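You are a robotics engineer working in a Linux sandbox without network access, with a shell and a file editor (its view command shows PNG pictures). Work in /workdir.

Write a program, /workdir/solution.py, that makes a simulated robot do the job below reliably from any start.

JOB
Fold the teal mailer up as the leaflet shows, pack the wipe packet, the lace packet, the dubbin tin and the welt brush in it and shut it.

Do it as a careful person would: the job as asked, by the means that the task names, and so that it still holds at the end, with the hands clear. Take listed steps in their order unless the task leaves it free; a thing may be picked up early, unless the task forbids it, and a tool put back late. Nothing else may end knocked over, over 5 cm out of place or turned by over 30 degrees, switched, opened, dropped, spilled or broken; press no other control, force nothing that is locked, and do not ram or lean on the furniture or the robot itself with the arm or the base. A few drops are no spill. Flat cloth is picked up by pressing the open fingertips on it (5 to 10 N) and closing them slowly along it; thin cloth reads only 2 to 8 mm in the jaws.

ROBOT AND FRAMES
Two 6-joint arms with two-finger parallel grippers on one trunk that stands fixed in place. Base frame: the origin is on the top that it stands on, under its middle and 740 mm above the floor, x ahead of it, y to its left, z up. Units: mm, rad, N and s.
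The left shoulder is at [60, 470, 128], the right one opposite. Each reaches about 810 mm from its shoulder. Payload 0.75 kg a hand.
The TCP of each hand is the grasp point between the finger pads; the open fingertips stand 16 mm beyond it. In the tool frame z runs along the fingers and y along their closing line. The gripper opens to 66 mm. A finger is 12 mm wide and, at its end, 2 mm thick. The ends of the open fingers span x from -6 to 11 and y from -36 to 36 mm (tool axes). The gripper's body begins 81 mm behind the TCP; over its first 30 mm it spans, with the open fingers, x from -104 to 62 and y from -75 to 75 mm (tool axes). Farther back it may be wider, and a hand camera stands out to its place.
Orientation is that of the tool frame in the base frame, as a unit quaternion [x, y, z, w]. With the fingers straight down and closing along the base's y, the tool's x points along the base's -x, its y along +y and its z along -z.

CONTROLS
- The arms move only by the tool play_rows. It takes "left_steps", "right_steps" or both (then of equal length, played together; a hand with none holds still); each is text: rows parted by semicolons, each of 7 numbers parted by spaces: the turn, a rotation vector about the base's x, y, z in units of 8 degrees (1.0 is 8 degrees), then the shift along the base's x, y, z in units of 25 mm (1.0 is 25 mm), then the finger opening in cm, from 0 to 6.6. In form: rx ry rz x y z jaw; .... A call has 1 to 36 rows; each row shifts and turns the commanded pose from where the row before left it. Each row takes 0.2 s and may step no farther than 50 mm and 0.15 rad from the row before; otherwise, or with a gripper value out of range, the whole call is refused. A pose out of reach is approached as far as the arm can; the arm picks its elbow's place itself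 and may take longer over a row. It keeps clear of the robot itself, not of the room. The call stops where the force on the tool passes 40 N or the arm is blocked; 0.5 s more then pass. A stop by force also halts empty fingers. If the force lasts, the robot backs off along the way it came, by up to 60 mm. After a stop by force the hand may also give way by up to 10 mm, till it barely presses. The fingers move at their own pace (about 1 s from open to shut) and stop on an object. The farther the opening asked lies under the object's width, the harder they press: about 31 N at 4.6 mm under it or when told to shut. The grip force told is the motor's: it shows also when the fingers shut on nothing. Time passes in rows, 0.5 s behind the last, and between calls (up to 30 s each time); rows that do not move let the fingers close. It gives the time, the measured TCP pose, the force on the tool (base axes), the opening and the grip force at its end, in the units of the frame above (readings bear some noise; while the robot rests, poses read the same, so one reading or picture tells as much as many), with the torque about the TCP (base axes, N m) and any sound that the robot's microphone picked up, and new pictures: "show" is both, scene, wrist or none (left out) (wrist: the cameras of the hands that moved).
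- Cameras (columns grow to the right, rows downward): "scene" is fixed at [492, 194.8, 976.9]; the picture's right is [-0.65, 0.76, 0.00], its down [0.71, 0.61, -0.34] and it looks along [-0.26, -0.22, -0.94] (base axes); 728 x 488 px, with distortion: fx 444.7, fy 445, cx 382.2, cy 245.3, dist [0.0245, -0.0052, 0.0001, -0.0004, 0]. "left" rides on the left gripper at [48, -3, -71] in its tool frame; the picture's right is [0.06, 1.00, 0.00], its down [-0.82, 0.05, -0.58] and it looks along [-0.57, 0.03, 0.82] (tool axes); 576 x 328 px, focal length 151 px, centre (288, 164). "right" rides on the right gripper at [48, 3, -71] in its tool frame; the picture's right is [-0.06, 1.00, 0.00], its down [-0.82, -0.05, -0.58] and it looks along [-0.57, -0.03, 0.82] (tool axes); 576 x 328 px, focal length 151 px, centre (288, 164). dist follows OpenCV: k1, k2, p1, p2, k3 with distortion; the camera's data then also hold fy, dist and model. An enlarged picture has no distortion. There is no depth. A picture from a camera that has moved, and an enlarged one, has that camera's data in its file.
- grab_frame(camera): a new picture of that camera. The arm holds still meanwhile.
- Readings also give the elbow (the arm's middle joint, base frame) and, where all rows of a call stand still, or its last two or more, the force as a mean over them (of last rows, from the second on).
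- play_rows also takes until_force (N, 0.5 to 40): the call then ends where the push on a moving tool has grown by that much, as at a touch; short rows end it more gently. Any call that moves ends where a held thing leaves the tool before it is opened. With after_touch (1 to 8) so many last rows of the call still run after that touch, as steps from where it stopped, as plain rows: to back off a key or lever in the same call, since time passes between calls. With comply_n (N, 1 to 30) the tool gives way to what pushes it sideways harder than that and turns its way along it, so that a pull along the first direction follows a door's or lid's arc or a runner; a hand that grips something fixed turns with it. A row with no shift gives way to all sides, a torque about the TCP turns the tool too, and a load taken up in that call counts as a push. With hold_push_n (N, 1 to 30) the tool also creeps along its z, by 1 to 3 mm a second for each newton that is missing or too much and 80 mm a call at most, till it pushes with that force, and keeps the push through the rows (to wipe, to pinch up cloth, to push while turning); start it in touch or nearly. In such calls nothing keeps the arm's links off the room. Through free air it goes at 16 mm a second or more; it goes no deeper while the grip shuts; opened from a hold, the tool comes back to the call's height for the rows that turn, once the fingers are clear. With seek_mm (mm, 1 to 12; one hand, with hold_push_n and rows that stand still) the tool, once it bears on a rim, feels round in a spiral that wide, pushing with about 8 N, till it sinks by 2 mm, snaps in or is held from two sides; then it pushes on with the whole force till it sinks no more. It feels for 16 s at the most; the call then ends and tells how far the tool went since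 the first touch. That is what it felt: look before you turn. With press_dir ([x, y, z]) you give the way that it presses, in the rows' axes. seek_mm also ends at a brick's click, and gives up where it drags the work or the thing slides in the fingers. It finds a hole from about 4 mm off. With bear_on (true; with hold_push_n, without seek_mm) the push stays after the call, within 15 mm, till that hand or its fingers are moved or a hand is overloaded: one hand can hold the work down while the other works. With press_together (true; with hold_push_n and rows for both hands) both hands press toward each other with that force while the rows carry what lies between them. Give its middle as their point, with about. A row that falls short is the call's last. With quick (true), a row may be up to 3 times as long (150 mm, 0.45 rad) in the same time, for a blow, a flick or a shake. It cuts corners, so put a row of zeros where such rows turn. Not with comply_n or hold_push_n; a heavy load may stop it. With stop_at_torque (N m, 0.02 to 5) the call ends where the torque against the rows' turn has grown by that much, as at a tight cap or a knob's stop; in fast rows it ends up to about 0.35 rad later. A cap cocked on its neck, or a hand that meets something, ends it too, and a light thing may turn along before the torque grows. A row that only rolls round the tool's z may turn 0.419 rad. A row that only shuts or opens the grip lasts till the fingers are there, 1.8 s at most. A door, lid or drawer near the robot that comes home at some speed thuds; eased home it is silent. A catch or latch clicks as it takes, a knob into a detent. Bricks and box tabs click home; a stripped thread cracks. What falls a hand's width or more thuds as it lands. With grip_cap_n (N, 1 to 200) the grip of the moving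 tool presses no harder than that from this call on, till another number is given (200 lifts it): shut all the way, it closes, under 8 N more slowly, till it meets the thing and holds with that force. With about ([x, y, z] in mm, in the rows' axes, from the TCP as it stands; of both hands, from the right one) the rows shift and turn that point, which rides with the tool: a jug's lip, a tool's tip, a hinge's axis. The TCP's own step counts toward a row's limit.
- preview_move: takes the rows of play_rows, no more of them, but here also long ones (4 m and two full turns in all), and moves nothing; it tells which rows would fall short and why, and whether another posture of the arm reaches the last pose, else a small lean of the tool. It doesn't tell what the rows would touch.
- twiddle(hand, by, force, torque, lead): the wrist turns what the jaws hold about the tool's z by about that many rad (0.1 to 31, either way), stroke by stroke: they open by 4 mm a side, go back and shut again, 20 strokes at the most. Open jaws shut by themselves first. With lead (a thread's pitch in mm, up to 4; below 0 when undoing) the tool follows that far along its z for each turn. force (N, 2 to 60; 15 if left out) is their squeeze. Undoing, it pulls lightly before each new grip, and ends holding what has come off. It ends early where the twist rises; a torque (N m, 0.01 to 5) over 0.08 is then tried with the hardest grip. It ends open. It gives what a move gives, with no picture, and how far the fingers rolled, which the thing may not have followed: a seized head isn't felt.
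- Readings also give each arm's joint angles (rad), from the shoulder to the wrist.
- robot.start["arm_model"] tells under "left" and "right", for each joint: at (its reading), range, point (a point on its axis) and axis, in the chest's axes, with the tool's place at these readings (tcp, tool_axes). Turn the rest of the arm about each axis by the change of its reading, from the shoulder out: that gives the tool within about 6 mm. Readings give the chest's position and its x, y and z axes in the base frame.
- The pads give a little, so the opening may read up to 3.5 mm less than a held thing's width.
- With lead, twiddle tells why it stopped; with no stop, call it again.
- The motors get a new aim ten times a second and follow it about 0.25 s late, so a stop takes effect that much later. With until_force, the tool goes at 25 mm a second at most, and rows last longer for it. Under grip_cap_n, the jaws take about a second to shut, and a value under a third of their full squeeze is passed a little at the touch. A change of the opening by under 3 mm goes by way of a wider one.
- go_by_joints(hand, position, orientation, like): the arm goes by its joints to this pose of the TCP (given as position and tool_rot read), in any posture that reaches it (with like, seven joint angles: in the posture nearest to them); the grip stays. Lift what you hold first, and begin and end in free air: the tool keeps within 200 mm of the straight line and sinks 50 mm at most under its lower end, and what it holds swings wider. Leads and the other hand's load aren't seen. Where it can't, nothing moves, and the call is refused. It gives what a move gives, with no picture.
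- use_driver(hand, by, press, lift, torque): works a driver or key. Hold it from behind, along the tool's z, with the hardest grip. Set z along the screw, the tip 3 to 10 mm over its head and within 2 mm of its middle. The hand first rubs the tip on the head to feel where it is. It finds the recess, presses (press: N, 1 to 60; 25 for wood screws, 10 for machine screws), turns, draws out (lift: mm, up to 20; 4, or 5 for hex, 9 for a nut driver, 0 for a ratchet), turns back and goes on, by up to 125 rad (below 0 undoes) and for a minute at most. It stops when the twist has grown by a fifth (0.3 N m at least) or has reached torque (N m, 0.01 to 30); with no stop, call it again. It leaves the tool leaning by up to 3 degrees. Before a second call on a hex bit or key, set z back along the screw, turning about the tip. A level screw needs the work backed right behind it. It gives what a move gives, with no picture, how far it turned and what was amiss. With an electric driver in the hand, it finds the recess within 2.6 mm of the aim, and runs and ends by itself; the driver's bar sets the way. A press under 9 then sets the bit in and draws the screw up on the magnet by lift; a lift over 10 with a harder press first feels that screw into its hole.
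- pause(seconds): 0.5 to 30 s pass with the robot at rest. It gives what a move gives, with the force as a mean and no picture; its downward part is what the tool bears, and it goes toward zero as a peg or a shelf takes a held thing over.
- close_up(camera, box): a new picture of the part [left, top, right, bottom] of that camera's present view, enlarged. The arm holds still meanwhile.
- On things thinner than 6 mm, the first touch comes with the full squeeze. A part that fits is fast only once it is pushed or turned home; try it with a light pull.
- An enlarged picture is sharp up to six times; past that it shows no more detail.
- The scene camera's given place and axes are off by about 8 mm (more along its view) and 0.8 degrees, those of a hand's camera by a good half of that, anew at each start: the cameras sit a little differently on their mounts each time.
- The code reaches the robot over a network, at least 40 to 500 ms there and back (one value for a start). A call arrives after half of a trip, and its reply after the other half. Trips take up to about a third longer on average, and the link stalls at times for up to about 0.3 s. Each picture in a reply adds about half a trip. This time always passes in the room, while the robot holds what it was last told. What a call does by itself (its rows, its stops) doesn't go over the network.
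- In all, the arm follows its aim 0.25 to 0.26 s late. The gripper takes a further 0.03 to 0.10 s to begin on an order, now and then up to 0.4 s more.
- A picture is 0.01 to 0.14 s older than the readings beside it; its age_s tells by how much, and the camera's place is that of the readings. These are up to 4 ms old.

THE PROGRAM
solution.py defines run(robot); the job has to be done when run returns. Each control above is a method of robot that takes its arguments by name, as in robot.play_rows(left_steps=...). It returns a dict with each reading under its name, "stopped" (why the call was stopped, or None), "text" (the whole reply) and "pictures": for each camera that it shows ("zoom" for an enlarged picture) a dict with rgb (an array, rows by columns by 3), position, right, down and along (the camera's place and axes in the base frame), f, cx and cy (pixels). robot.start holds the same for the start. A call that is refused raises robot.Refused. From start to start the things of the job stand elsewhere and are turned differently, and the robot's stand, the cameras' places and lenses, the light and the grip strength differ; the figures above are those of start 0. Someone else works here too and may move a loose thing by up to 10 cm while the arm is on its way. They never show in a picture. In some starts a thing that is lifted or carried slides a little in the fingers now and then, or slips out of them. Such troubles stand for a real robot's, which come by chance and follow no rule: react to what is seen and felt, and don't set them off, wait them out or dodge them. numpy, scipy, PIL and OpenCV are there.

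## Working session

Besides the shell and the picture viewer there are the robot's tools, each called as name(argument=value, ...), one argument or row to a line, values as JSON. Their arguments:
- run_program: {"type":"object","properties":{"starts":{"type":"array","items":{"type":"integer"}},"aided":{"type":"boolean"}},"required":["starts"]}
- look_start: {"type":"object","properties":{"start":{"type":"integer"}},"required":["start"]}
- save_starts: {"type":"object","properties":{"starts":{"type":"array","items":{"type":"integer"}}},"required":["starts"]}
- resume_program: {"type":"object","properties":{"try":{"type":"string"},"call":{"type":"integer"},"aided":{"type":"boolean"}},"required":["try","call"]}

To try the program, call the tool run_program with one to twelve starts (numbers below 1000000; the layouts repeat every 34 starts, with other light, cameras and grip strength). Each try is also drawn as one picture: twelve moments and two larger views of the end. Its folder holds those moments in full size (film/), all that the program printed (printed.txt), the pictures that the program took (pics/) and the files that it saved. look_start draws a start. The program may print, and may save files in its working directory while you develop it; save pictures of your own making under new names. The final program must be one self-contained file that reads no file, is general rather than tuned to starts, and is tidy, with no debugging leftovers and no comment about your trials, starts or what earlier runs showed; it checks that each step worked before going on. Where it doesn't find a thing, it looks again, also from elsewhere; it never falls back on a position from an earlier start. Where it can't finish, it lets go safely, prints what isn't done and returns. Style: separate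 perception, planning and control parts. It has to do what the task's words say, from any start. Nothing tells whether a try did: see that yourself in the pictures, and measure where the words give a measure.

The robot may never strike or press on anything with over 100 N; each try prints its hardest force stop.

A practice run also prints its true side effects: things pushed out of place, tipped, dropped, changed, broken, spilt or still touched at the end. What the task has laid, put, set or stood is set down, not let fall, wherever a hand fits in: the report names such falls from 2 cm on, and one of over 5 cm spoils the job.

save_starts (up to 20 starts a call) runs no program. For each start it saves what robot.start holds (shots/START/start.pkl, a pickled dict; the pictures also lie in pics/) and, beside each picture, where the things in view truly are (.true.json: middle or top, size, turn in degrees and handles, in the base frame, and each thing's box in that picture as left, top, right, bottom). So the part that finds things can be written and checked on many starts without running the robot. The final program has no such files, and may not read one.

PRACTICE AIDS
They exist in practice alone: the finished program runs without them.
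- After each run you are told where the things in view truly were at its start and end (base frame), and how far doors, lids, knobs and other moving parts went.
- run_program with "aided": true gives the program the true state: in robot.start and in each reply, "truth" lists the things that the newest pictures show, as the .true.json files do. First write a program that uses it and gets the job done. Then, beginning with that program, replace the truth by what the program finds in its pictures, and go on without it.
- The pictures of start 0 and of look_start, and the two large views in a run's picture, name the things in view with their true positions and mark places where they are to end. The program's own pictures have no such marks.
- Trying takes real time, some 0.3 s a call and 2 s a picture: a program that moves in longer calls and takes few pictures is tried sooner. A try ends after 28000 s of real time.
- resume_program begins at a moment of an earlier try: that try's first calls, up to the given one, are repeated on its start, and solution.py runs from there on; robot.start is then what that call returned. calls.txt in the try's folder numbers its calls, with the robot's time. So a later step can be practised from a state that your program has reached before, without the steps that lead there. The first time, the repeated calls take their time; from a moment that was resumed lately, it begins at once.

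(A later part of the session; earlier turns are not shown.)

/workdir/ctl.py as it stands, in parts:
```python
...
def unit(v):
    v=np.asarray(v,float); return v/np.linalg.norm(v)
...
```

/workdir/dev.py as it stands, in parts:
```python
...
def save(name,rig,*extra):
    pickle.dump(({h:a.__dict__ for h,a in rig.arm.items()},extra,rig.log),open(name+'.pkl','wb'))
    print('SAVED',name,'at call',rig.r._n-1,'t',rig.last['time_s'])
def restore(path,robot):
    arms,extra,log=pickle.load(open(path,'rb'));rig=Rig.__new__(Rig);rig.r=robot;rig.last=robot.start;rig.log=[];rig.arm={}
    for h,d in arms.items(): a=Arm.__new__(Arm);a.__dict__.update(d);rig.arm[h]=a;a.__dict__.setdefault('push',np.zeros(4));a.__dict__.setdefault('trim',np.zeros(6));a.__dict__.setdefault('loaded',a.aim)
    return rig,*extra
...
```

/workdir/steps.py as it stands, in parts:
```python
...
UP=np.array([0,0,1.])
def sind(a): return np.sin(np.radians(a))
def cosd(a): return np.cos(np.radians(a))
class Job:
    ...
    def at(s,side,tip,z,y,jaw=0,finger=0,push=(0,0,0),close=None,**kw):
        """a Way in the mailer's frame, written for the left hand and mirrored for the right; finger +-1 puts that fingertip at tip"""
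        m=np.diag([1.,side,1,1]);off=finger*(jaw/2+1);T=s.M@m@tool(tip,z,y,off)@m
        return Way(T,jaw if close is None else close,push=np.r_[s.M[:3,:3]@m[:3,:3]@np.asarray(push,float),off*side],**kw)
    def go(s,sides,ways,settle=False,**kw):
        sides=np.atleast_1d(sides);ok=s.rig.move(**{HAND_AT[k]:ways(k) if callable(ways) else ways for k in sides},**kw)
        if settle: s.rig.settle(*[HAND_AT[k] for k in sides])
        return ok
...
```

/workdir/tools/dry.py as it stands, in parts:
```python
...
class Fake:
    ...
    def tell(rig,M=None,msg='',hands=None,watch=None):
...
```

```bash
cd /workdir && cat model.py steps.py dev.py e.py tools/dry.py
```

```text
import numpy as np, cv2
from scipy.spatial.transform import Rotation as Rot
CARD=3.0
def _panels():
    P={}
    def add(name,parent,pivot,axis,outline): P[name]=dict(parent=parent,pivot=np.array([*pivot,CARD/2]),axis=np.array([*axis,0.]),outline=np.array(outline,float))
    notch=[(119.7-11*np.sin(a),11*np.cos(a)) for a in np.linspace(0,np.pi,7)]
    add('floor',None,(0,0),(1,0),[(59,-98.2),(59,98.2),(-59,98.2),(-59,-98.2)])
    add('front','floor',(59,0),(0,-1),[(59,-95),(59,95),(119.7,95)]+notch+[(119.7,-95)])
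    add('back','floor',(-59,0),(0,1),[(-59,-95),(-59,95),(-120.4,95),(-120.4,-95)])
    add('lid','back',(-120.4,0),(0,1),[(-120.4,-87.6),(-120.4,87.6),(-235,87.6),(-235,-87.6)])
    add('tuck','lid',(-235,0),(0,1),[(-235,-82.3),(-235,82.3),(-268,82.3),(-279,79.4),(-287,71.3),(-290,60.3),(-290,-60.3),(-287,-71.3),(-279,-79.4),(-268,-82.3)])
    for s,t in ((1,'+'),(-1,'-')):
        def side(name,parent,y,outline): add(name+t,parent,(0,s*y),(s,0),[(a,s*b) for a,b in outline])
        ear=[(62.5,95),(118.2,95),(116,124.8),(101.9,149.4),(66.5,149.4),(62.5,145.4)]
        side('front ear','front',95,ear)
        side('back ear','back',95,[(-a,b) for a,b in ear])
        side('outer','floor',98.2,[(-59,98.2),(59,98.2),(60.4,104),(60.4,159.4),(-60.4,159.4),(-60.4,104)])
        side('top','outer'+t,159.4,[(-56.4,159.4),(56.4,159.4),(56.4,166.1),(-56.4,166.1)])
        side('inner','top'+t,166.1,[(-56.4,166.1),(56.4,166.1),(53.3,224.4),(42,224.4),(40,226),(22,226),(20,224.4),(-20,224.4),(-22,226),(-40,226),(-42,224.4),(-53.3,224.4)])
        side('wing','lid',87.6,[(-123.3,87.6),(-228,87.6),(-210,138.6),(-171.3,138.6),(-149,125.5),(-135,113),(-126,100)])
    return P
PANELS=_panels()
SLOTS=[np.array([(a*18.7,b*89.2),(a*43.4,b*89.2),(a*43.4,b*93.9),(a*18.7,b*93.9)]) for a in (1,-1) for b in (1,-1)]
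def fold(angles):
    """4x4 placement of each panel in the mailer's frame, for crease angles in degrees"""
    F={}
    for n,p in PANELS.items():
        T=np.eye(4)
        if p['parent']:
            a=np.radians(angles.get(n,0.));k=p['axis'];K=np.array([[0,0,k[1]],[0,0,-k[0]],[-k[1],k[0],0]])
            T[:3,:3]+=np.sin(a)*K+(1-np.cos(a))*K@K;T[:3,3]=p['pivot']-T[:3,:3]@p['pivot'];T=F[p['parent']]@T
        F[n]=T
    return F
def inside(poly,xy):
    a,b=poly[:,None],np.roll(poly,-1,0)[:,None];x,y=xy[:,0],xy[:,1]
    dy=b[...,1]-a[...,1]
    cross=((a[...,1]>y)!=(b[...,1]>y))&(x<a[...,0]+(y-a[...,1])*(b[...,0]-a[...,0])/np.where(dy==0,1,dy))
    return cross.sum(0)%2==1
NAMES=list(PANELS)
def _samples(step=4.0):
    S=[]
    for k,(n,p) in enumerate(PANELS.items()):
        for poly,hole in [(p['outline'],False)]+[(s,True) for s in SLOTS if n=='floor']:
            for a,b in zip(poly,np.roll(poly,-1,0)):
                L=np.linalg.norm(b-a);t=(b-a)/L;m=max(1,int(L/step))
                if L<3: continue
                nrm=np.array([-t[1],t[0]])
                if inside(poly,((a+b)/2+0.2*nrm)[None])[0]!=hole: nrm=-nrm
                for f in (np.arange(m)+.5)/m:
                    x=a+(b-a)*f
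                    gap=[d for d in (0.3,5) if any(inside(o['outline'],(x+d*nrm)[None])[0] for o in PANELS.values())] if not hole else [5]
                    S.append([k,*x,*t,*nrm,0.3 in gap,len(gap)>0])
    return np.array(S,float)
SAMPLES=_samples()
class View:
    def __init__(s,pic):
        s.rgb=pic['rgb'];s.f=pic['f'];s.fy=pic.get('fy',pic['f']);s.c=np.array([pic['cx'],pic['cy']]);s.dist=pic.get('dist')
        s.T=np.eye(4);s.T[:3,:3]=Rot.from_matrix(np.c_[pic['right'],pic['down'],pic['along']]).as_matrix();s.T[:3,3]=pic['position']
        im=cv2.GaussianBlur(s.rgb.astype(np.float32),(0,0),0.8)
        s.im=im; s.teal=(im[...,1]-im[...,0])/(im[...,1]+im[...,0]+20)
    def project(s,P,T):
        d=(P-T[:3,3])@T[:3,:3];xy=d[...,:2]/np.maximum(d[...,2:],1e-3)
        if s.dist is not None:
            r2=np.minimum((xy**2).sum(-1,keepdims=True),3);xy=xy*(1+s.dist[0]*r2+s.dist[1]*r2*r2)
        return xy*[s.f,s.fy]+s.c-0.5,d[...,2]
def pose(p,R):
    T=np.eye(4);T[:3,:3]=R;T[:3,3]=p;return T
def twist(x): return pose(x[:3],Rot.from_rotvec(x[3:6]).as_matrix())
def put(T,P): return P@T[:3,:3].T+T[:3,3]
def edge_points(F,eye,angles):
    """visible outline samples (indices), and the side of the card that faces the eye"""
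    k=SAMPLES[:,0].astype(int);FF=np.array([F[n] for n in NAMES])
    loc=np.einsum('kji,kj->ki',FF[:,:3,:3],eye-FF[:,:3,3])
    z=np.where(loc[:,2]>CARD/2,CARD,0.)[k]
    P=place(FF,np.arange(len(k)),z)
    ray=P-eye;ray/=np.linalg.norm(ray,axis=1)[:,None]
    ok=(np.abs((FF[k,:3,2]*ray).sum(1))>0.15)&(SAMPLES[:,7]==0)
    for j,n in enumerate(NAMES):
        L=(P-FF[j,:3,3])@FF[j,:3,:3];a,b=L[:,2]-CARD/2,loc[j,2]-CARD/2
        m=ok&(k!=j)&(a*b<0)&(np.abs(a)>1)
        if m.any():
            t=(a[m]/(a[m]-b))[:,None];ok[np.flatnonzero(m)[inside(PANELS[n]['outline'],(L[m]*(1-t)+loc[j]*t)[:,:2])]]=False
    return np.flatnonzero(ok),z[ok]
def place(FF,idx,z,off=0):
    S=SAMPLES[idx];k=S[:,0].astype(int)
    return np.einsum('nij,nj->ni',FF[k,:3],np.c_[S[:,1:3]+off,z,np.ones(len(k))])
def find_edges(v,C,F,angles,reach):
    """C: camera in the mailer's frame; reach in mm"""
    idx,z=edge_points(F,C[:3,3],angles);FF=np.array([F[n] for n in NAMES]);S=SAMPLES[idx]
    u,d=v.project(place(FF,idx,z),C);t=v.project(place(FF,idx,z,S[:,3:5]),C)[0]-u;o=v.project(place(FF,idx,z,S[:,5:7]),C)[0]-u
    n=np.c_[-t[:,1],t[:,0]];n/=np.linalg.norm(n,axis=1)[:,None]+1e-9;n*=np.sign((n*o).sum(1))[:,None]
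    H,W=v.teal.shape
    ok=(d>20)&(u[:,0]>3)&(u[:,0]<W-4)&(u[:,1]>3)&(u[:,1]<H-4)
    if reach>2.6: ok&=S[:,8]==0
    idx,z,u,n,d=idx[ok],z[ok],u[ok],n[ok],d[ok]
    if not len(idx): return idx,z,u,n,d
    r=np.clip(reach*v.f/d,2.5,70);m=int(r.max())+3;ss=np.arange(-m,m+1)
    X=(u[:,None]+n[:,None]*ss[None,:,None]).astype(np.float32)
    pr=cv2.remap(v.im,X[...,0],X[...,1],cv2.INTER_LINEAR,borderMode=cv2.BORDER_REPLICATE)
    te=(pr[...,1]-pr[...,0])/(pr[...,1]+pr[...,0]+20);lin=pr[...,1]-pr[...,0]
    g=np.zeros_like(te);g[:,1:-1]=lin[:,:-2]-lin[:,2:]
    good=np.zeros(te.shape,bool);good[:,2:-2]=(te[:,:-4]>0.13)&(te[:,4:]<te[:,:-4]-0.12)&(g[:,2:-2]>=g[:,1:-3])&(g[:,2:-2]>=g[:,3:-1])&(g[:,2:-2]>4)
    # the table, or the card's brown cut, must lie beyond the edge
    beyond=np.minimum.reduce([np.roll(te,-j,1) for j in (2,3,4)]) if m>6 else np.roll(te,-2,1)
    good&=(beyond<(-0.035 if reach>2.6 else 0.1))&(np.abs(ss)<=r[:,None])
    sc=np.where(good,np.sqrt(np.abs(g))*(1.5-np.abs(ss)/r[:,None]),0);j=sc.argmax(1);i=np.arange(len(j));ok=sc[i,j]>0
    j=np.clip(j,1,2*m-1);a,b,c=g[i,j-1],g[i,j],g[i,j+1];sub=np.clip((a-c)/np.minimum(2*(a-2*b+c),-1e-6),-.5,.5)
    hit=u+n*(ss[j]+sub)[:,None]
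    return idx[ok],z[ok],hit[ok],n[ok],d[ok]
def fit(views,state,sigma,reaches=(25,18,12,8,5,3,2,1.5),x0=None):
    """state(x) -> (camera poses in the mailer's frame, crease angles); x has a zero-mean prior of width sigma"""
    sigma=np.asarray(sigma,float);x=np.zeros(len(sigma)) if x0 is None else x0.copy()
    for reach in reaches:
        Cs,ang=state(x);F=fold(ang);M=[find_edges(v,C,F,ang,reach) for v,C in zip(views,Cs)]
        def res(x):
            Cs,ang=state(x);F=fold(ang);FF=np.array([F[n] for n in NAMES])
            return np.concatenate([((v.project(place(FF,idx,z),C)[0]-hit)*n).sum(1)*d/v.f for v,C,(idx,z,hit,n,d) in zip(views,Cs,M)])
        r=res(x);J=np.array([(res(x+e*1e-2)-r)/1e-2 for e in np.diag(sigma)]).T.reshape(len(r),len(x))
        sc=reach/5;dx=np.zeros(len(x))
        for it in range(6):
            e=r+J@dx;w=1/(1+(e/(sc*(3 if it<2 else 1)))**2)/max(sc,0.5)**2/4
            A=J.T@(J*w[:,None])+np.eye(len(x));dx=-np.linalg.solve(A,J.T@(w*r)+x/sigma)
        x=x+dx*sigma
    e=r+J@dx
    return x,dict(n=int((np.abs(e)<0.7).sum()),rms=float(np.median(np.abs(e))) if len(e) else 9,cov=np.linalg.inv(A)*np.outer(sigma,sigma),M=M)
def draw(v,C,ang,M=None,k=1):
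    im=cv2.resize(np.ascontiguousarray(v.rgb[:,:,::-1]),None,fx=k,fy=k,interpolation=cv2.INTER_CUBIC);F=fold(ang);idx,z=edge_points(F,C[:3,3],ang)
    u,d=v.project(place(np.array([F[n] for n in NAMES]),idx,z),C)
    for p in u[(d>10)&(np.abs(u).max(1)<5000)]: cv2.circle(im,tuple(np.int32((p+.5)*k)),1,(0,255,255),-1)
    if M is not None:
        for p in M[2]: cv2.circle(im,tuple(np.int32((p+.5)*k)),1,(255,0,255),-1)
    return im
HAND_AT={1:'left',-1:'right'}
UP=np.array([0,0,1.])
def sind(a): return np.sin(np.radians(a))
def cosd(a): return np.cos(np.radians(a))
class Job:
    def __init__(s,rig,M): s.rig=rig;s.M=M
    def at(s,side,tip,z,y,jaw=0,finger=0,push=(0,0,0),close=None,**kw):
        """a Way in the mailer's frame, written for the left hand and mirrored for the right; finger +-1 puts that fingertip at tip"""
        m=np.diag([1.,side,1,1]);off=finger*(jaw/2+1);T=s.M@m@tool(tip,z,y,off)@m
        return Way(T,jaw if close is None else close,push=np.r_[s.M[:3,:3]@m[:3,:3]@np.asarray(push,float),off*side],**kw)
    def go(s,sides,ways,settle=False,**kw):
        sides=np.atleast_1d(sides);ok=s.rig.move(**{HAND_AT[k]:ways(k) if callable(ways) else ways for k in sides},**kw)
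        if settle: s.rig.settle(*[HAND_AT[k] for k in sides])
        return ok
    def up(s,side,dz=60,**kw):
        T=s.rig.arm[HAND_AT[side]].goal.copy();T[2,3]+=dz;return Way(T,**kw)
    def pin(s,side,X,Y,lean=(0,-.55),force=12):
        z=[*lean,-1];W=lambda h,**k:s.at(side,(X,Y,h),z,[0,1,0],**k)
        s.go(side,[W(80,swing=True),W(12),W(3.5,speed=25),W(3.5,push=(0,0,-force),rows=3)],hold=1)
    def roll(s,sides,hinge,out,R,angle=55,flip=1,press=12,cap=9,low=1.0,lean=0):
        """raise a flat panel: one fingertip presses on its crease, the other is drawn against its edge, and the hand rolls with it"""
        out=np.array([*out,0.]);jaw=min(66,R+7);tilt=np.degrees((3-low)/jaw)
        def W(k,a,dz=0,f=0,shift=0,**kw):
            e=out*cosd(a-tilt)+UP*sind(a-tilt);n=out*sind(a-tilt)-UP*cosd(a-tilt)
            return s.at(k,np.r_[hinge,3+dz]+out*(R+2.5-jaw+shift)-n*5*sind(lean),n*cosd(lean)-np.cross(UP,out)*sind(lean),e*flip,jaw,-flip,push=-UP*f,**kw)
        s.go(sides,lambda k:[W(k,0,75,swing=True),W(k,0,12),W(k,0,5,speed=25)],settle=True);tell(s.rig,s.M,'above')
        s.go(sides,lambda k:[W(k,0,0,speed=15),W(k,0,f=press,rows=2)]);tell(s.rig,s.M,'press')
        s.go(sides,lambda k:[W(k,0,f=press,close=R-6,rows=0)],hold=2,grip_cap_n=cap);tell(s.rig,s.M,'close')
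        for a0,a1 in STEPS:
            s.go(sides,lambda k:[W(k,a,f=press,close=R-6) for a in np.linspace(a0,a1,3)[1:]],turn=0.4);tell(s.rig,s.M,f'roll {a1} T{vs(10*np.array(s.rig.last["left_torque"]))} g{s.rig.arm["left"].grip}')
            if len(STEPS)>4: s.rig.r.close_up(camera='left',box=[188,100,388,214])
        s.go(sides,lambda k:[W(k,angle,f=press/2,close=66,rows=0)],hold=2,grip_cap_n=200);tell(s.rig,s.M,'open')
        s.go(sides,lambda k:[W(k,angle,5,close=66),W(k,angle-20,70,close=66)]);tell(s.rig,s.M,'off')
    def shove(s,side,hinge,out,a0,a1,R=48,lean=(0,0),y=None,tilt=50,force=0,crease=0):
        """push a raised panel over with the shut fingers"""
        out=np.array([*out,0.]);up=UP
        def W(a,r=R,f=0,**k):
            e=out*cosd(a)+up*sind(a);n=out*sind(a)-up*cosd(a);t=np.interp(a,[60,100,160],[tilt,40,5])
            return s.at(side,np.r_[hinge,1.5]+e*r+n*3,-out*sind(t)-up*cosd(t)+np.r_[lean,0]*cosd(t),out if y is None else y,push=-n*f,**k)
        s.go(side,[W(35,R+45,swing=True),W(a0-12,R+25)],settle=True);s.go(side,W(a0-8,speed=40));tell(s.rig,s.M,'behind')
        for b0,b1 in ((a0,60),(60,100),(100,140),(140,a1)): s.go(side,[W(a,f=crease/R) for a in np.linspace(b0,b1,4)[1:]],speed=60);tell(s.rig,s.M,f'over {b1}')
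        s.go(side,[W(a1,f=force,rows=2)],speed=60,hold=1);tell(s.rig,s.M,'over')
        s.go(side,[W(a,f=crease/R*max(0,a-90)/(a1-90)*.5) for a in np.linspace(a1,70,6)]+[W(70,R+45)],speed=80);tell(s.rig,s.M,'back')
STEPS=((0,10),(10,25),(25,55))
import pickle,os,time
np.set_printoptions(precision=1,suppress=True,linewidth=200)
def true_M(r):
    m=[t for t in r['truth'] if t['name']=='teal mailer'][0];return planar([*m['centre'][:2],np.radians(m['yaw']-90)])
def vs(v): return '('+' '.join('%.1f'%x for x in v)+')'
def true_angles(r):
    A={}
    for t in r.get('truth',[]):
        if 'now' in t:
            n=t['name'][12:];sd='+' if 'right' in n else '-' if 'left' in n else ''
            n=n.replace('right ','').replace('left ','').replace(' wall','').replace('wall ','').replace('lid w','w').replace(' flap','')
            A[n+sd]=t['now']
    return A
def tell(rig,M=None,msg="",hands=HANDS,watch=None):
    T={t['name']:t for t in rig.last.get('truth',[])};m=T.get('teal mailer')
    s=f"{msg} #{rig.r._n-1}"
    for h in hands:
        a=rig.arm[h];Mi=inv(M) if M is not None else np.eye(4)
        s+=f" {h[0]}{vs(put(Mi,a.tip()))} e{vs(Mi[:3,:3]@(a.true()[:3,3]-a.goal[:3,3]))} F{vs(Mi[:3,:3]@a.force)} w{a.width}"
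    if m: s+=f" | {vs(m['centre'])} {m['yaw']} {m['tilt']} "
    s+=' '.join(f"{n.replace('front ','f').replace('back ','b')}={v:.0f}" for n,v in sorted(true_angles(rig.last).items()) if abs(v)>0.5)
    print(s)
def save(name,rig,*extra):
    pickle.dump(({h:a.__dict__ for h,a in rig.arm.items()},extra,rig.log),open(name+'.pkl','wb'))
    print('SAVED',name,'at call',rig.r._n-1,'t',rig.last['time_s'])
def restore(path,robot):
    arms,extra,log=pickle.load(open(path,'rb'));rig=Rig.__new__(Rig);rig.r=robot;rig.last=robot.start;rig.log=[];rig.arm={}
    for h,d in arms.items(): a=Arm.__new__(Arm);a.__dict__.update(d);rig.arm[h]=a;a.__dict__.setdefault('push',np.zeros(4));a.__dict__.setdefault('trim',np.zeros(6));a.__dict__.setdefault('loaded',a.aim)
    return rig,*extra
def quiet(run):
    def wrapped(robot):
        import builtins,traceback
        f=open('log.txt','w');p=builtins.print
        builtins.print=lambda *a,**k:p(*a,file=f,flush=True)
        try: run(robot)
        except Exception: f.write(traceback.format_exc());p(traceback.format_exc()[-600:])
        builtins.print=p;f.close()
    wrapped.inner=run;return wrapped
def locate(rig,M,SC,half=270):
    v0=View(pickle.load(open('/workdir/shots/23/start.pkl','rb'))['pictures']['scene'])
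    u,d=v0.project(put(M,np.array([-40,0,20])),SC);r=half*v0.f/d
    v=View(rig.r.close_up(camera='scene',box=[int(max(0,u[0]-r)),int(max(0,u[1]-r*.8)),int(min(728,u[0]+r)),int(min(488,u[1]+r*.8))])['pictures']['zoom'])
    C=SC@inv(v0.T)@v.T;A=ANG;A.update(true_angles(rig.last))
    x,i=fit([v],lambda x:([inv(M@planar(x))@C],A),[8,8,.05],reaches=(12,8,5,3,2,1.5))
    M=M@planar(x);print('  located',vs(M[:2,3]),'%.1f'%np.degrees(rotvec(M[:3,:3])[2]),i['n'],'%.2f'%i['rms'])
    return M
ANG={}
@quiet
def run(robot):
    global STEPS
    STEPS=((0,.1),(0,5),(5,9),(9,12),(12,15),(15,19))
    rig,M,SC=restore('/workdir/runs/008_start23/cal.pkl',robot);J=Job(rig,M)
    J.roll(1,(59,45),(1,0),60.7,angle=19,press=20,cap=11,low=1)
"""dry run: a kinematic stand-in for the robot, reports reach and clearances"""
import sys,pickle; sys.path.insert(0,'/workdir')
import numpy as np
from scipy.spatial import cKDTree
def box(x,y,z,st=6):
    g=np.stack(np.meshgrid(*[np.linspace(a,b,max(2,int((b-a)/st)+1)) for a,b in (x,y,z)],indexing='ij'),-1)
    m=np.ones(g.shape[:3],bool);m[1:-1,1:-1,1:-1]=False;return g[m]
BODY=np.r_[box((-22,22),(-76,76),(-103,-73)),box((40,60),(-9,9),(-95,-75)),box((-110,-60),(-24,24),(-140,-95)),box((-60,50),(-20,20),(-130,-90)),box((-25,25),(-32,32),(-200,-103))]
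def fingers(j):
    P=[]
    for z in np.arange(16,-74,-4.):
        f=min(1,(16-z)/71);o=min(26,1.5+(16-z)*24/61);i=max(0,-z*7/60)
        for s in (1,-1):
            P+=[(x,s*(j/2+y),z) for x in np.linspace(-4-23*f,7+23*f,5) for y in (i,o)]+[(x,s*(j/2+(i+o)/2),z) for x in (-4-23*f,7+23*f)]
    return np.array(P)
def seg_dist(poly,xy):
    a,b=poly[:,None],np.roll(poly,-1,0)[:,None];d=b-a;t=np.clip(((xy-a)*d).sum(-1)/(d*d).sum(-1),0,1)
    return np.linalg.norm(xy-a-t[...,None]*d,axis=-1).min(0)
def clear(g,P,ang,names):
    F=g['fold'](ang);out={}
    for n in names:
        L=g['put'](g['inv'](F[n]),P);o=g['PANELS'][n]['outline'];d=np.where(g['inside'](o,L[:,:2]),0,seg_dist(o,L[:,:2]))
        out[n]=np.hypot(d,np.maximum(0,np.abs(L[:,2]-1.5)-1.5)).min()
    return out
class Fake:
    def __init__(s,g,arms):
        s.g=g;s._n=1;s.t=0;s.T={h:d['cmd'].copy() for h,d in arms.items()};s.q={h:d['q'] for h,d in arms.items()};s.j={h:d['jaw'] for h,d in arms.items()};s.rig=None;s.start=s.reply();s.trace=[]
    def reply(s):
        from scipy.spatial.transform import Rotation as Rot
        r=dict(time_s=s.t,stopped=None,text='',pictures={})
        for h,T in s.T.items():
            q=s.q[h] if s.rig is None else s.rig.arm[h].aim;p,R=s.g['fk'](h,q)
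            r.update({h+'_position':p,h+'_tool_rot':Rot.from_matrix(R).as_quat(),h+'_joint angles':np.insert(q,2,0),h+'_ft_force':[0,0,0],h+'_torque':[0,0,0],h+'_gripper_width':round(s.j[h],1),h+'_grasp_force':0})
        return r
    def pause(s,seconds): s._n+=1;s.t+=seconds;return s.reply()
    def play_rows(s,show=None,**kw):
        from scipy.spatial.transform import Rotation as Rot
        s._n+=1;rows={h:np.array([r.split() for r in kw[h+'_steps'].split(';')],float) for h in s.T if h+'_steps' in kw}
        for k in range(len(next(iter(rows.values())))):
            for h,R in rows.items():
                r=R[k];assert np.linalg.norm(r[:3])*8<8.59 and np.linalg.norm(r[3:6])<=2,('row too long',r)
                s.T[h][:3,:3]=Rot.from_rotvec(np.radians(r[:3]*8)).as_matrix()@s.T[h][:3,:3];s.T[h][:3,3]+=r[3:6]*25;s.j[h]=r[6]*10
                s.q[h]=s.g['ik'](h,s.T[h][:3,3],s.T[h][:3,:3],s.q[h])
            s.t+=.2;s.trace.append(({h:s.aims[h].pop(0) if s.aims[h] else s.rig.arm[h].aim for h in s.T},dict(s.j)))
        s.t+=.8;return s.reply()
def main(path):
    g={};exec(open('/workdir/solution.py').read(),g)
    fake=Fake(g,pickle.load(open(path,'rb'))[0]);last=[None]
    def tell(rig,M=None,msg='',hands=None,watch=None):
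        if not fake.trace: return
        gap=1e3;low={h:1e3 for h in fake.T};mast=1e3;w={};Q={h:[] for h in fake.T}
        for q,j in fake.trace:
            P={};B={}
            for h in q:
                T=rig.arm[h].true(q[h]);B[h]=g['put'](T,BODY);Fi=fingers(j[h]);P[h]=np.r_[B[h],g['put'](T,Fi)];Q[h].append(q[h])
                low[h]=min(low[h],B[h][:,2].min(),g['put'](T,Fi[Fi[:,2]<-30])[:,2].min());mast=min(mast,np.hypot(*P[h][:,:2].T).min())
                if watch:
                    for n,d in clear(g,g['put'](g['inv'](M),P[h]),*watch).items(): w[h[0]+':'+n]=min(w.get(h[0]+':'+n,1e3),d)
            gap=min(gap,cKDTree(P['left']).query(P['right'][::2])[0].min())
        print(f"{msg} t={fake.t:.0f} gap {gap:.0f} low {low['left']:.0f} {low['right']:.0f} mast {mast:.0f}",*[f"{h[0]} q4<{np.max(Q[h],0)[4]:.1f} q3,5={Q[h][-1][3]:.1f},{Q[h][-1][5]:.1f}" for h in Q],{k:round(v) for k,v in w.items() if v<15} or '')
        fake.trace=[]
    fake.aims={h:[] for h in fake.T};row=g['Arm'].row;rest=g['restore']
    def row2(a,q,*r): fake.aims[a.name].append(q);return row(a,q,*r)
    def rest2(*a): out=rest(*a);fake.rig=out[0];return out
    g['Arm'].row=row2;g['restore']=rest2
    g['tell']=tell;g['locate']=lambda rig,M,*a,**k:M;g['save']=lambda *a:None;g['DRY']=True
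    g['run'].inner(fake)
if __name__=='__main__': main(sys.argv[1])
```

View /workdir/start0/pics/000_scene.png

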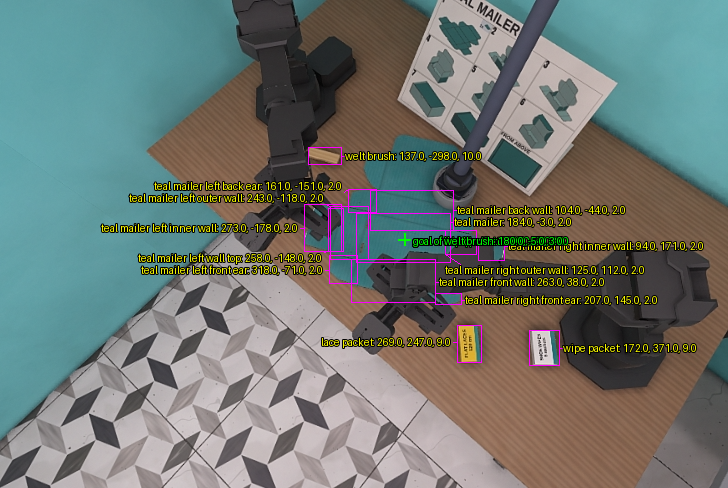

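```bash
cd /workdir && ls; ls runs; cat runs/020_start23/log.txt; cat runs/015_start23/log.txt; cat shots/23/pics/*scene*.true.json | head -c 3000
```

```text
build.py
ctl.py
dev.py
e.py
kin.py
lg
lib0.py
mk
model.py
pics
runs
shots
solution.py
start0
steps.py
tools
view
003_start1
004_start30
005_start23
006_start4
007_start4
008_start23
009_start23
010_start23
011_start23
012_start23
013_start23
014_start23
015_start23
016_start2
016_start5
017_start23
018_start23
019_start23
020_start23
above #3 l(90.7 45.0 7.1) e(0.6 -0.1 0.2) F(1.7 -3.1 0.2) w66.0 r(62.8 -304.6 172.6) e(0.6 -0.9 2.6) F(0.8 0.9 -1.7) w66.3 | (228.0 7.0 2.0) 88.0 0 
press #4 l(88.8 44.5 1.8) e(-1.4 -0.6 -0.2) F(1.9 -2.5 29.0) w66.0 r(62.9 -304.6 172.7) e(0.7 -0.9 2.7) F(-0.0 0.7 -1.3) w66.3 | (228.0 7.0 2.0) 88.0 0 
close #5 l(87.9 44.5 1.4) e(-2.3 -0.6 -0.5) F(-0.7 0.1 26.5) w64.1 r(63.2 -304.8 173.5) e(1.0 -1.1 3.5) F(1.2 0.2 -0.2) w66.3 | (228.0 7.0 2.0) 88.0 0 
roll 0.1 T(1.1 9.5 -0.3) g10.3 #6 l(87.9 44.5 1.4) e(-2.3 -0.6 -0.6) F(-0.0 -2.1 26.5) w64.0 r(63.2 -304.8 173.7) e(1.0 -1.1 3.7) F(-0.0 1.0 0.0) w66.3 | (228.0 7.0 2.0) 88.0 0 
roll 5 T(0.7 8.1 0.0) g10.0 #8 l(88.0 44.6 4.2) e(-2.2 -0.5 -0.7) F(0.8 -3.1 19.5) w63.6 r(63.3 -304.8 173.9) e(1.1 -1.2 3.9) F(1.1 0.5 0.0) w66.3 | (228.0 7.0 2.0) 88.0 0 front=5
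roll 9 T(-0.2 6.4 0.5) g0.1 #10 l(84.9 44.3 6.0) e(-4.9 -0.7 -1.3) F(1.7 -4.4 18.2) w57.9 r(63.2 -304.4 174.2) e(0.9 -0.8 4.2) F(0.2 1.6 -0.1) w66.3 | (228.0 7.0 2.0) 88.0 0 
roll 12 T(-0.8 5.3 -0.3) g0.0 #12 l(83.1 44.4 7.5) e(-6.4 -0.6 -1.6) F(-0.4 -0.7 17.4) w54.9 r(63.2 -304.4 174.3) e(0.9 -0.8 4.3) F(0.5 0.0 -0.3) w66.3 | (228.0 7.0 2.0) 88.0 0 
roll 15 T(0.7 5.4 0.1) g0.0 #14 l(82.9 44.5 8.7) e(-6.2 -0.5 -2.0) F(1.5 -3.8 19.1) w54.5 r(63.2 -304.4 174.4) e(0.9 -0.8 4.4) F(-0.0 0.3 -1.2) w66.3 | (228.0 7.0 2.0) 88.0 0 
roll 19 T(0.4 4.5 0.1) g0.0 #16 l(82.4 44.4 10.5) e(-6.0 -0.5 -2.5) F(0.8 -2.0 17.2) w54.8 r(63.2 -304.5 174.6) e(0.9 -0.9 4.6) F(0.5 0.3 0.2) w66.3 | (228.0 7.0 2.0) 88.0 0 
open #18 l(86.8 44.9 12.6) e(-1.8 -0.0 -0.4) F(-1.1 2.5 3.4) w65.7 r(63.3 -304.5 174.7) e(1.0 -0.9 4.7) F(1.2 0.6 -0.1) w66.3 | (228.0 7.0 2.0) 88.0 0 
off #19 l(90.1 46.5 70.5) e(-0.1 1.5 -0.9) F(-2.7 4.6 -0.8) w65.9 r(63.3 -304.5 174.7) e(1.0 -0.9 4.7) F(-0.2 -0.3 0.1) w66.3 | (228.0 7.0 2.0) 88.0 0 
pin #1 l(44.1 297.2 171.0) e(1.3 1.2 1.0) F(0.9 -0.4 -0.5) w66.0 r(-16.5 -50.6 2.9) e(-1.4 -0.5 -0.5) F(1.7 4.5 19.0) w0.0 | (228.0 6.0 2.0) 88.0 0 
  located (227.4 5.4) -1.8 383 0.14
edge #3 l(101.4 50.3 12.0) e(-9.4 -5.1 -1.3) F(3.6 2.8 1.6) w30.8 r(-19.8 -50.0 3.0) e(-5.0 -0.1 -0.4) F(-0.7 -0.1 22.2) w0.0 | (220.0 9.0 2.0) 93.0 0 
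arc 15 #4 l(79.9 42.6 17.5) e(-28.0 -13.5 -11.9) F(5.8 -5.4 -2.3) w30.0 r(-20.0 -50.0 3.0) e(-5.2 -0.1 -0.4) F(-1.7 0.1 23.7) w0.0 | (219.0 9.0 2.0) 93.0 0 
arc 45 #5 l(73.6 50.5 40.3) e(-17.8 -5.6 -15.9) F(5.3 -4.9 -0.5) w30.0 r(-20.0 -50.0 3.0) e(-5.2 -0.1 -0.4) F(-0.9 0.7 21.8) w0.0 | (219.0 9.0 2.0) 93.0 0 
arc 85 #6 l(53.0 62.3 54.4) e(-1.0 6.3 -18.6) F(4.3 -4.0 -1.3) w30.0 r(-20.0 -50.1 3.0) e(-5.2 -0.2 -0.4) F(-0.1 1.7 21.9) w0.0 | (219.0 9.0 2.0) 93.0 0 
off #7 l(57.1 55.7 92.2) e(1.0 0.3 -6.4) F(-0.8 -0.0 -2.4) w30.0 r(-20.0 -50.1 3.0) e(-5.2 -0.2 -0.4) F(-1.1 2.1 23.1) w0.0 | (219.0 9.0 2.0) 93.0 0 
  located (218.8 7.7) 3.1 355 0.15
behind #9 l(96.8 66.2 17.9) e(-0.6 1.1 -8.9) F(4.4 -3.3 -2.7) w0.0 r(-15.8 -51.0 3.0) e(-5.2 0.2 -0.4) F(-0.5 1.4 23.0) w0.0 | (219.0 9.0 2.0) 93.0 0 
over #10 l(10.8 68.7 9.6) e(-4.4 3.4 -6.5) F(0.2 -1.6 0.0) w0.0 r(-15.7 -51.0 3.0) e(-5.1 0.2 -0.4) F(-1.0 1.1 22.6) w0.0 | (219.0 9.0 2.0) 93.0 0 
back #11 l(94.0 65.7 79.8) e(1.2 0.6 -6.2) F(-0.8 -0.4 -3.1) w0.0 r(-15.7 -51.0 3.0) e(-5.1 0.2 -0.4) F(-0.7 1.8 22.4) w0.0 | (219.0 9.0 2.0) 93.0 0 
  located (218.8 7.6) 3.1 364 0.16
SAVED front at call 12 t 63.8
edge #14 l(-87.4 131.2 21.5) e(0.6 -8.3 8.1) F(0.5 0.5 -2.9) w29.8 r(-15.7 -50.9 3.0) e(-5.1 0.2 -0.4) F(-0.8 1.3 23.8) w0.0 | (219.0 9.0 2.0) 93.0 0 
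arc 15 #15 l(-88.5 132.1 32.3) e(-0.4 -5.1 4.5) F(1.2 -0.2 -1.8) w29.8 r(-15.7 -50.9 3.0) e(-5.1 0.2 -0.4) F(-0.7 0.4 23.0) w0.0 | (219.0 9.0 2.0) 93.0 0 
arc 45 #16 l(-89.2 121.8 52.4) e(-1.2 -0.5 0.7) F(-0.2 -0.2 -1.2) w29.8 r(-15.7 -50.9 3.0) e(-5.1 0.2 -0.4) F(0.6 1.5 22.3) w0.0 | (219.0 9.0 2.0) 93.0 0 
arc 85 #17 l(-88.3 92.7 59.4) e(-0.3 4.1 -7.3) F(0.8 3.1 0.3) w29.8 r(-15.7 -50.9 3.0) e(-5.1 0.2 -0.4) F(-1.1 1.5 22.7) w0.0 | (219.0 9.0 2.0) 93.0 0 
off #18 l(-88.4 90.8 91.9) e(-0.4 0.2 -0.2) F(-0.4 -0.6 -2.3) w29.8 r(-15.7 -50.9 3.0) e(-5.1 0.2 -0.4) F(-1.0 -0.0 22.5) w0.0 | (219.0 9.0 2.0) 93.0 0 
behind #19 l(-87.3 130.3 25.6) e(0.7 -0.1 1.2) F(-0.8 2.3 1.1) w0.0 r(-15.7 -50.9 3.0) e(-5.1 0.2 -0.4) F(-1.5 1.6 22.3) w0.0 | (219.0 9.0 2.0) 93.0 0 
over #20 l(-90.1 56.2 2.7) e(-2.1 2.6 -5.5) F(0.1 -0.1 9.7) w0.0 r(-15.7 -51.0 3.0) e(-5.1 0.1 -0.4) F(-2.0 -0.4 22.5) w0.0 | (219.0 9.0 2.0) 93.0 0 
back #21 l(-86.3 126.1 84.5) e(1.6 -1.4 2.2) F(-0.8 -0.4 -0.5) w0.0 r(-15.7 -51.0 3.0) e(-5.1 0.1 -0.4) F(-1.0 0.1 22.6) w0.0 | (219.0 9.0 2.0) 93.0 0 
  located (218.9 7.6) 3.1 371 0.16
SAVED x at call 22 t 92.6
{"time_s": 0.0, "things": [{"name": "teal mailer", "centre": [228.0, 7.0, 2.0], "size": [196.0, 118.0, 3.0], "yaw": 88.0, "tilt": 0, "foot_top_z": [0.0, 3.0], "box": [383, 214, 480, 279]}, {"name": "wipe packet", "centre": [173.0, 325.0, 9.0], "size": [70.0, 48.0, 17.0], "yaw": 32.0, "tilt": 0, "foot_top_z": [0.0, 17.0], "box": [551, 179, 590, 219]}, {"name": "teal mailer inside", "top": [224.0, 7.0, 3.0], "size": [152.0, 91.0], "yaw": 88.0}, {"name": "lace packet", "centre": [69.0, 249.0, 9.0], "size": [75.0, 40.0, 17.0], "yaw": -11.0, "tilt": 0, "foot_top_z": [0.0, 17.0], "box": [517, 141, 538, 176]}, {"name": "dubbin tin", "centre": [171.0, -372.0, 9.0], "size":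 [55.0, 55.0, 18.0], "yaw": -29.0, "tilt": 0, "foot_top_z": [0.0, 18.0], "box": [242, 234, 269, 259]}, {"name": "welt brush", "centre": [247.0, -301.0, 10.0], "size": [80.0, 26.0, 20.0], "yaw": 85.0, "tilt": 0, "foot_top_z": [0.0, 20.0], "box": [273, 269, 311, 284]}, {"name": "teal mailer left front ear", "centre": [313.0, -117.0, 2.0], "handles": [[308.0, -138.0, 2.0]], "moves": "turns", "axis": [-1.0, 0.03, 0.0], "pivot": [315.0, -91.0, 2.0], "now": -0.0, "shut_open": [90.0, 0.0], "box": [367, 280, 395, 307]}, {"name": "teal mailer right front ear", "centre": [320.0, 125.0, 2.0], "handles": [[316.0, 146.0, 2.0]], "moves": "turns", "axis": [1.0, -0.03, 0.0], "pivot": [321.0, 99.0, 2.0], "now": -0.0, "shut_open": [90.0, 0.0], "box": [478, 266, 505, 284]}, {"name": "teal mailer left inner wall", "centre": [222.0, -190.0, 2.0], "handles": [[222.0, -212.0, 2.0]], "moves": "turns", "axis": [-1.0, 0.03, 0.0], "pivot": [223.0, -160.0, 2.0], "now": 0.0, "shut_open": [90.0, 0.0], "box": [326, 230, 359, 284]}, {"name": "teal mailer front wall", "centre": [317.0, 4.0, 2.0], "moves": "turns", "axis": [-0.03, -1.0, 0.0], "pivot": [287.0, 5.0, 2.0], "now": 0.0, "shut_open": [90.0, 0.0], "box": [391, 268, 480, 307]}, {"name": "teal mailer left wall top", "centre": [223.0, -156.0, 2.0], "moves": "turns", "axis": [-1.0, 0.03, 0.0], "pivot": [223.0, -153.0, 2.0], "now": 0.0, "shut_open": [90.0, 0.0], "box": [353, 230, 362, 282]}, {"name": "teal mailer left outer wall", "centre": [224.0, -122.0, 2.0], "moves": "turns", "axis": [-1.0, 0.03, 0.0], "pivot": [225.0, -92.0, 2.0], "now": -0.0, "shut_open": [90.0, 0.0], "box": [356, 225, 390, 283]}, {"name": "teal mailer right outer wall", "centre": [232.0, 135.0, 2.0], "moves": "turns", "axis": [1.0, -0.03, 0.0], "pivot": [231.0, 105.0, 2.0], "now":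 -0.0, "shut_open": [90.0, 0.0], "box": [472, 210, 508, 268]}, {"name": "teal mailer right wall top", "centre": [233.0, 169.0, 2.0], "moves": "turns", "axis": [1.0, -0.03, 0.0], "pivot": [233.0, 166.0, 2.0], "now": 0.0, "shut_open": [90.0, 0.0], "box": [500, 212, 509, 263]}, {"name": "teal mailer right inner wall", "centre": [234.0, 203.0, 2.0], "handles": [[234.0, 225.0, 2.0]], "moves": "turns", "axis": [1.0, -0.03, 0.0], "pivot": [233.0, 173.0, 2.0], "now": 0.0, "shut_open": [90.0, 0.0], "box": [502, 209, 537, 260
```

```bash
cd /workdir && cat > e.py <<'EOF'
def nip(J,k,hinge,out,R,angle,press=16,cap=10,low=0.7):
    s=J;out=np.array([*out,0.]);jaw=min(66,R+7);tilt=np.degrees((3-low)/jaw)
    def W(a,dz=0,f=0,**kw):
        e=out*cosd(a-tilt)+UP*sind(a-tilt);n=out*sind(a-tilt)-UP*cosd(a-tilt)
        return s.at(k,np.r_[hinge,3+dz]+out*(R+2.5-jaw),n,e,jaw,-1,push=-UP*f,**kw)
    s.go(k,[W(0,75,swing=True),W(0,12),W(0,5,speed=25)],settle=True)
    s.go(k,[W(0,0,speed=15),W(0,f=press,rows=2)])
    s.go(k,[W(0,f=press,close=R-6)],hold=2,grip_cap_n=cap)
    yield
    s.go(k,[W(angle,f=press,close=R-6)],turn=0.4)
    yield
    s.go(k,[W(angle,f=press/2,close=66)],hold=2,grip_cap_n=200)
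    s.go(k,[W(angle,5,close=66),W(angle,70,close=66)])
    yield
@quiet
def run(robot):
    rig,M,SC=restore('/workdir/runs/008_start23/cal.pkl',robot);J=Job(rig,M)
    psi=35
    def S(X,h,el=28,f=(0,0,0),**k): return J.at(1,(X,55,h),(-cosd(psi)*cosd(el),-sind(psi)*cosd(el),-sind(el)),-UP,66,1,push=f,**k)
    def A(a,r=54,f=0,**k): return S(59+r*cosd(a)+2.5*sind(a),1.5+r*sind(a)-2.5*cosd(a),f=(-f*sind(a),0,f*cosd(a)),**k)
    J.go(1,[S(150,70,swing=True),S(130,8),S(127,2.5,speed=25)],settle=True);tell(rig,M,'ready')
    g=nip(J,-1,(59,55),(1,0),60.7,5.5);next(g);tell(rig,M,'nip');next(g);tell(rig,M,'rolled')
    J.go(1,[S(123,1.7,speed=20),S(112,1.7,speed=20)]);tell(rig,M,'under')
    robot.close_up(camera='left',box=[188,100,388,214])
    next(g);tell(rig,M,'off')
    H=lambda h,**k:J.at(-1,(10,0,h),(0,-.3,-1),(0,1,0),50,**k)
    z=unit([0,-.0,-1]);H=lambda h,**k:J.at(-1,(5,20,h),(0.35,0,-1),(0,1,0),50,**k)
    J.go(-1,[H(70),H(12),H(3.5,speed=25),H(3.5,push=(0,0,-22),rows=3)],hold=1);tell(rig,M,'pin')
    save('pin',rig,M,SC)
    for a in (8,12,16,22,30,40,34,28,22,16):
        J.go(1,A(a,speed=30),hold=1);tell(rig,M,f'arc {a}')
    robot.close_up(camera='left',box=[188,100,388,214])
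EOF
./mk runs/008_start23/cal.pkl
```

```text
ready t=4 gap 294 low 7 218 mast 329 l q4<1.8 q3,5=0.9,-0.6 r q4<1.4 q3,5=-0.0,0.7 
nip t=12 gap 17 low 7 48 mast 246 l q4<1.7 q3,5=0.9,-0.6 r q4<1.4 q3,5=0.0,-0.6 
rolled t=13 gap 23 low 7 50 mast 235 l q4<1.7 q3,5=0.9,-0.6 r q4<1.1 q3,5=-0.1,-0.5 
under t=15 gap 19 low 6 50 mast 235 l q4<1.7 q3,5=0.9,-0.6 r q4<1.1 q3,5=-0.1,-0.5 Traceback (most recent call last):
  File "/workdir/tools/dry.py", line 68, in <module>
    if __name__=='__main__': main(sys.argv[1])
                             ~~~~^^^^^^^^^^^^^
  File "/workdir/tools/dry.py", line 67, in main
    g['run'].inner(fake)
    ~~~~~~~~~~~~~~^^^^^^
  File "<string>", line 445, in run
AttributeError: 'Fake' object has no attribute 'close_up'
```

```bash
cd /workdir && sed -i 's/    def pause(s,seconds): s._n/    def close_up(s,**k): s._n+=1\n    def grab_frame(s,**k): s._n+=1\n    def pause(s,seconds): s._n/' tools/dry.py && sed -i 's/(59,55),(1,0)/(59,65),(1,0)/; s/(X,55,h)/(X,60,h)/' e.py && ./mk runs/008_start23/cal.pkl
```

```text
ready t=4 gap 298 low 7 218 mast 330 l q4<1.8 q3,5=0.9,-0.6 r q4<1.4 q3,5=-0.0,0.7 
nip t=12 gap 24 low 7 48 mast 247 l q4<1.7 q3,5=0.9,-0.6 r q4<1.4 q3,5=0.0,-0.6 
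rolled t=13 gap 29 low 7 50 mast 236 l q4<1.7 q3,5=0.9,-0.6 r q4<1.1 q3,5=-0.1,-0.5 
under t=15 gap 25 low 6 50 mast 236 l q4<1.7 q3,5=0.9,-0.6 r q4<1.1 q3,5=-0.1,-0.5 
off t=18 gap 25 low 6 50 mast 236 l q4<1.6 q3,5=0.9,-0.6 r q4<1.3 q3,5=-0.1,-0.5 
pin t=23 gap 67 low 6 41 mast 137 l q4<1.6 q3,5=0.9,-0.6 r q4<1.2 q3,5=-0.4,1.6 
arc 8 t=24 gap 80 low 11 41 mast 137 l q4<1.6 q3,5=0.9,-0.6 r q4<1.0 q3,5=-0.4,1.6 
arc 12 t=25 gap 78 low 15 41 mast 137 l q4<1.6 q3,5=0.9,-0.6 r q4<1.0 q3,5=-0.4,1.6 
arc 16 t=26 gap 76 low 19 41 mast 137 l q4<1.6 q3,5=0.9,-0.6 r q4<1.0 q3,5=-0.4,1.6 
arc 22 t=27 gap 71 low 24 41 mast 137 l q4<1.6 q3,5=0.9,-0.6 r q4<1.0 q3,5=-0.4,1.6 
arc 30 t=29 gap 66 low 28 41 mast 137 l q4<1.6 q3,5=0.9,-0.6 r q4<1.0 q3,5=-0.4,1.6 
arc 40 t=30 gap 58 low 35 41 mast 137 l q4<1.6 q3,5=0.9,-0.6 r q4<1.0 q3,5=-0.4,1.6 
arc 34 t=31 gap 63 low 34 41 mast 137 l q4<1.6 q3,5=0.9,-0.6 r q4<1.0 q3,5=-0.4,1.6 
arc 28 t=33 gap 67 low 29 41 mast 137 l q4<1.6 q3,5=0.9,-0.6 r q4<1.0 q3,5=-0.4,1.6 
arc 22 t=34 gap 71 low 24 41 mast 137 l q4<1.6 q3,5=0.9,-0.6 r q4<1.0 q3,5=-0.4,1.6 
arc 16 t=35 gap 76 low 19 41 mast 137 l q4<1.6 q3,5=0.9,-0.6 r q4<1.0 q3,5=-0.4,1.6 
```

resume_program(
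  try="008_start23",
  call=9,
  aided=true,
)

```text
start 23: the program ran to its end; ended at 84 s after 25 calls; force stops 0; side effects: kit mailer is still touched; picture: runs/021_start23/film.png
truly, at the start (base frame, mm): teal mailer middle [228.0, 7.0, 2.0], turned 88.0 degrees; wipe packet middle [173.0, 325.0, 9.0], turned 32.0 degrees; teal mailer inside top [224.0, 7.0, 3.0], turned 88.0 degrees; lace packet middle [69.0, 249.0, 9.0], turned -11.0 degrees; dubbin tin middle [171.0, -372.0, 9.0], turned -29.0 degrees; welt brush middle [247.0, -301.0, 10.0], turned 85.0 degrees; teal mailer left front ear middle [313.0, -117.0, 2.0], turned to -0.0 degrees (shut 90.0, open 0.0); teal mailer right front ear middle [320.0, 125.0, 2.0], turned to -0.0 degrees (shut 90.0, open 0.0); teal mailer left inner wall middle [222.0, -190.0, 2.0], turned to 0.0 degrees (shut 90.0, open 0.0); teal mailer front wall middle [317.0, 4.0, 2.0], turned to 0.0 degrees (shut 90.0, open 0.0); teal mailer left wall top middle [223.0, -156.0, 2.0], turned to 0.0 degrees (shut 90.0, open 0.0); teal mailer left outer wall middle [224.0, -122.0, 2.0], turned to -0.0 degrees (shut 90.0, open 0.0); teal mailer right outer wall middle [232.0, 135.0, 2.0], turned to -0.0 degrees (shut 90.0, open 0.0); teal mailer right wall top middle [233.0, 169.0, 2.0], turned to 0.0 degrees (shut 90.0, open 0.0); teal mailer right inner wall middle [234.0, 203.0, 2.0], turned to 0.0 degrees (shut 90.0, open 0.0); teal mailer right back ear middle [143.0, 130.0, 2.0], turned to 0.0 degrees (shut 90.0, open 0.0)
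truly, at the end (base frame, mm): teal mailer middle [219.0, 3.0, 2.0], turned 89.0 degrees; wipe packet middle [173.0, 325.0, 9.0], turned 32.0 degrees; teal mailer inside top [215.0, 3.0, 3.0], turned 89.0 degrees; lace packet middle [69.0, 249.0, 9.0], turned -11.0 degrees; dubbin tin middle [171.0, -372.0, 9.0], turned -29.0 degrees; welt brush middle [247.0, -301.0, 10.0], turned 85.0 degrees; teal mailer right front ear middle [307.0, 124.0, 7.0], turned to -0.0 degrees (shut 90.0, open 0.0); teal mailer front wall middle [307.0, 2.0, 8.0], turned to 11.6 degrees (shut 90.0, open 0.0); teal mailer back wall middle [129.0, 4.0, 2.0], turned to 0.0 degrees (shut 90.0, open 0.0); teal mailer left outer wall middle [218.0, -126.0, 2.0], turned to 0.4 degrees (shut 90.0, open 0.0); teal mailer left front ear middle [305.0, -119.0, 7.0], turned to 0.2 degrees (shut 90.0, open 0.0); teal mailer left back ear middle [129.0, -117.0, 2.0], turned to 0.6 degrees (shut 90.0, open 0.0); teal mailer left wall top middle [217.0, -160.0, 2.0], turned to -0.0 degrees (shut 90.0, open 0.0); teal mailer right outer wall middle [220.0, 132.0, 2.0], turned to 0.0 degrees (shut 90.0, open 0.0); teal mailer right wall top middle [220.0, 166.0, 2.0], turned to -0.0 degrees (shut 90.0, open 0.0); teal mailer right back ear middle [132.0, 125.0, 2.0], turned to 0.0 degrees (shut 90.0, open 0.0)
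truly, parts that move: teal mailer left front ear turns from 90 (shut) to 0 (open) degrees: -0 at the start, -0 to 0.2 on the way, 0.2 at the end; teal mailer right front ear turns from 90 (shut) to 0 (open) degrees: -0 at the start, -0 to -0 on the way, -0 at the end; teal mailer left inner wall turns from 90 (shut) to 0 (open) degrees: 0 at the start, 0 to 0 on the way, 0 at the end; teal mailer front wall turns from 90 (shut) to 0 (open) degrees: 0 at the start, 0 to 29.2 on the way, 11.6 at the end; teal mailer left wall top turns from 90 (shut) to 0 (open) degrees: 0 at the start, 0 to 0 on the way, -0 at the end; teal mailer left outer wall turns from 90 (shut) to 0 (open) degrees: -0 at the start, -0 to 0.4 on the way, 0.4 at the end; teal mailer right outer wall turns from 90 (shut) to 0 (open) degrees: -0 at the start, -0 to -0 on the way, 0 at the end; teal mailer right wall top turns from 90 (shut) to 0 (open) degrees: 0 at the start, 0 to 0 on the way, -0 at the end
```

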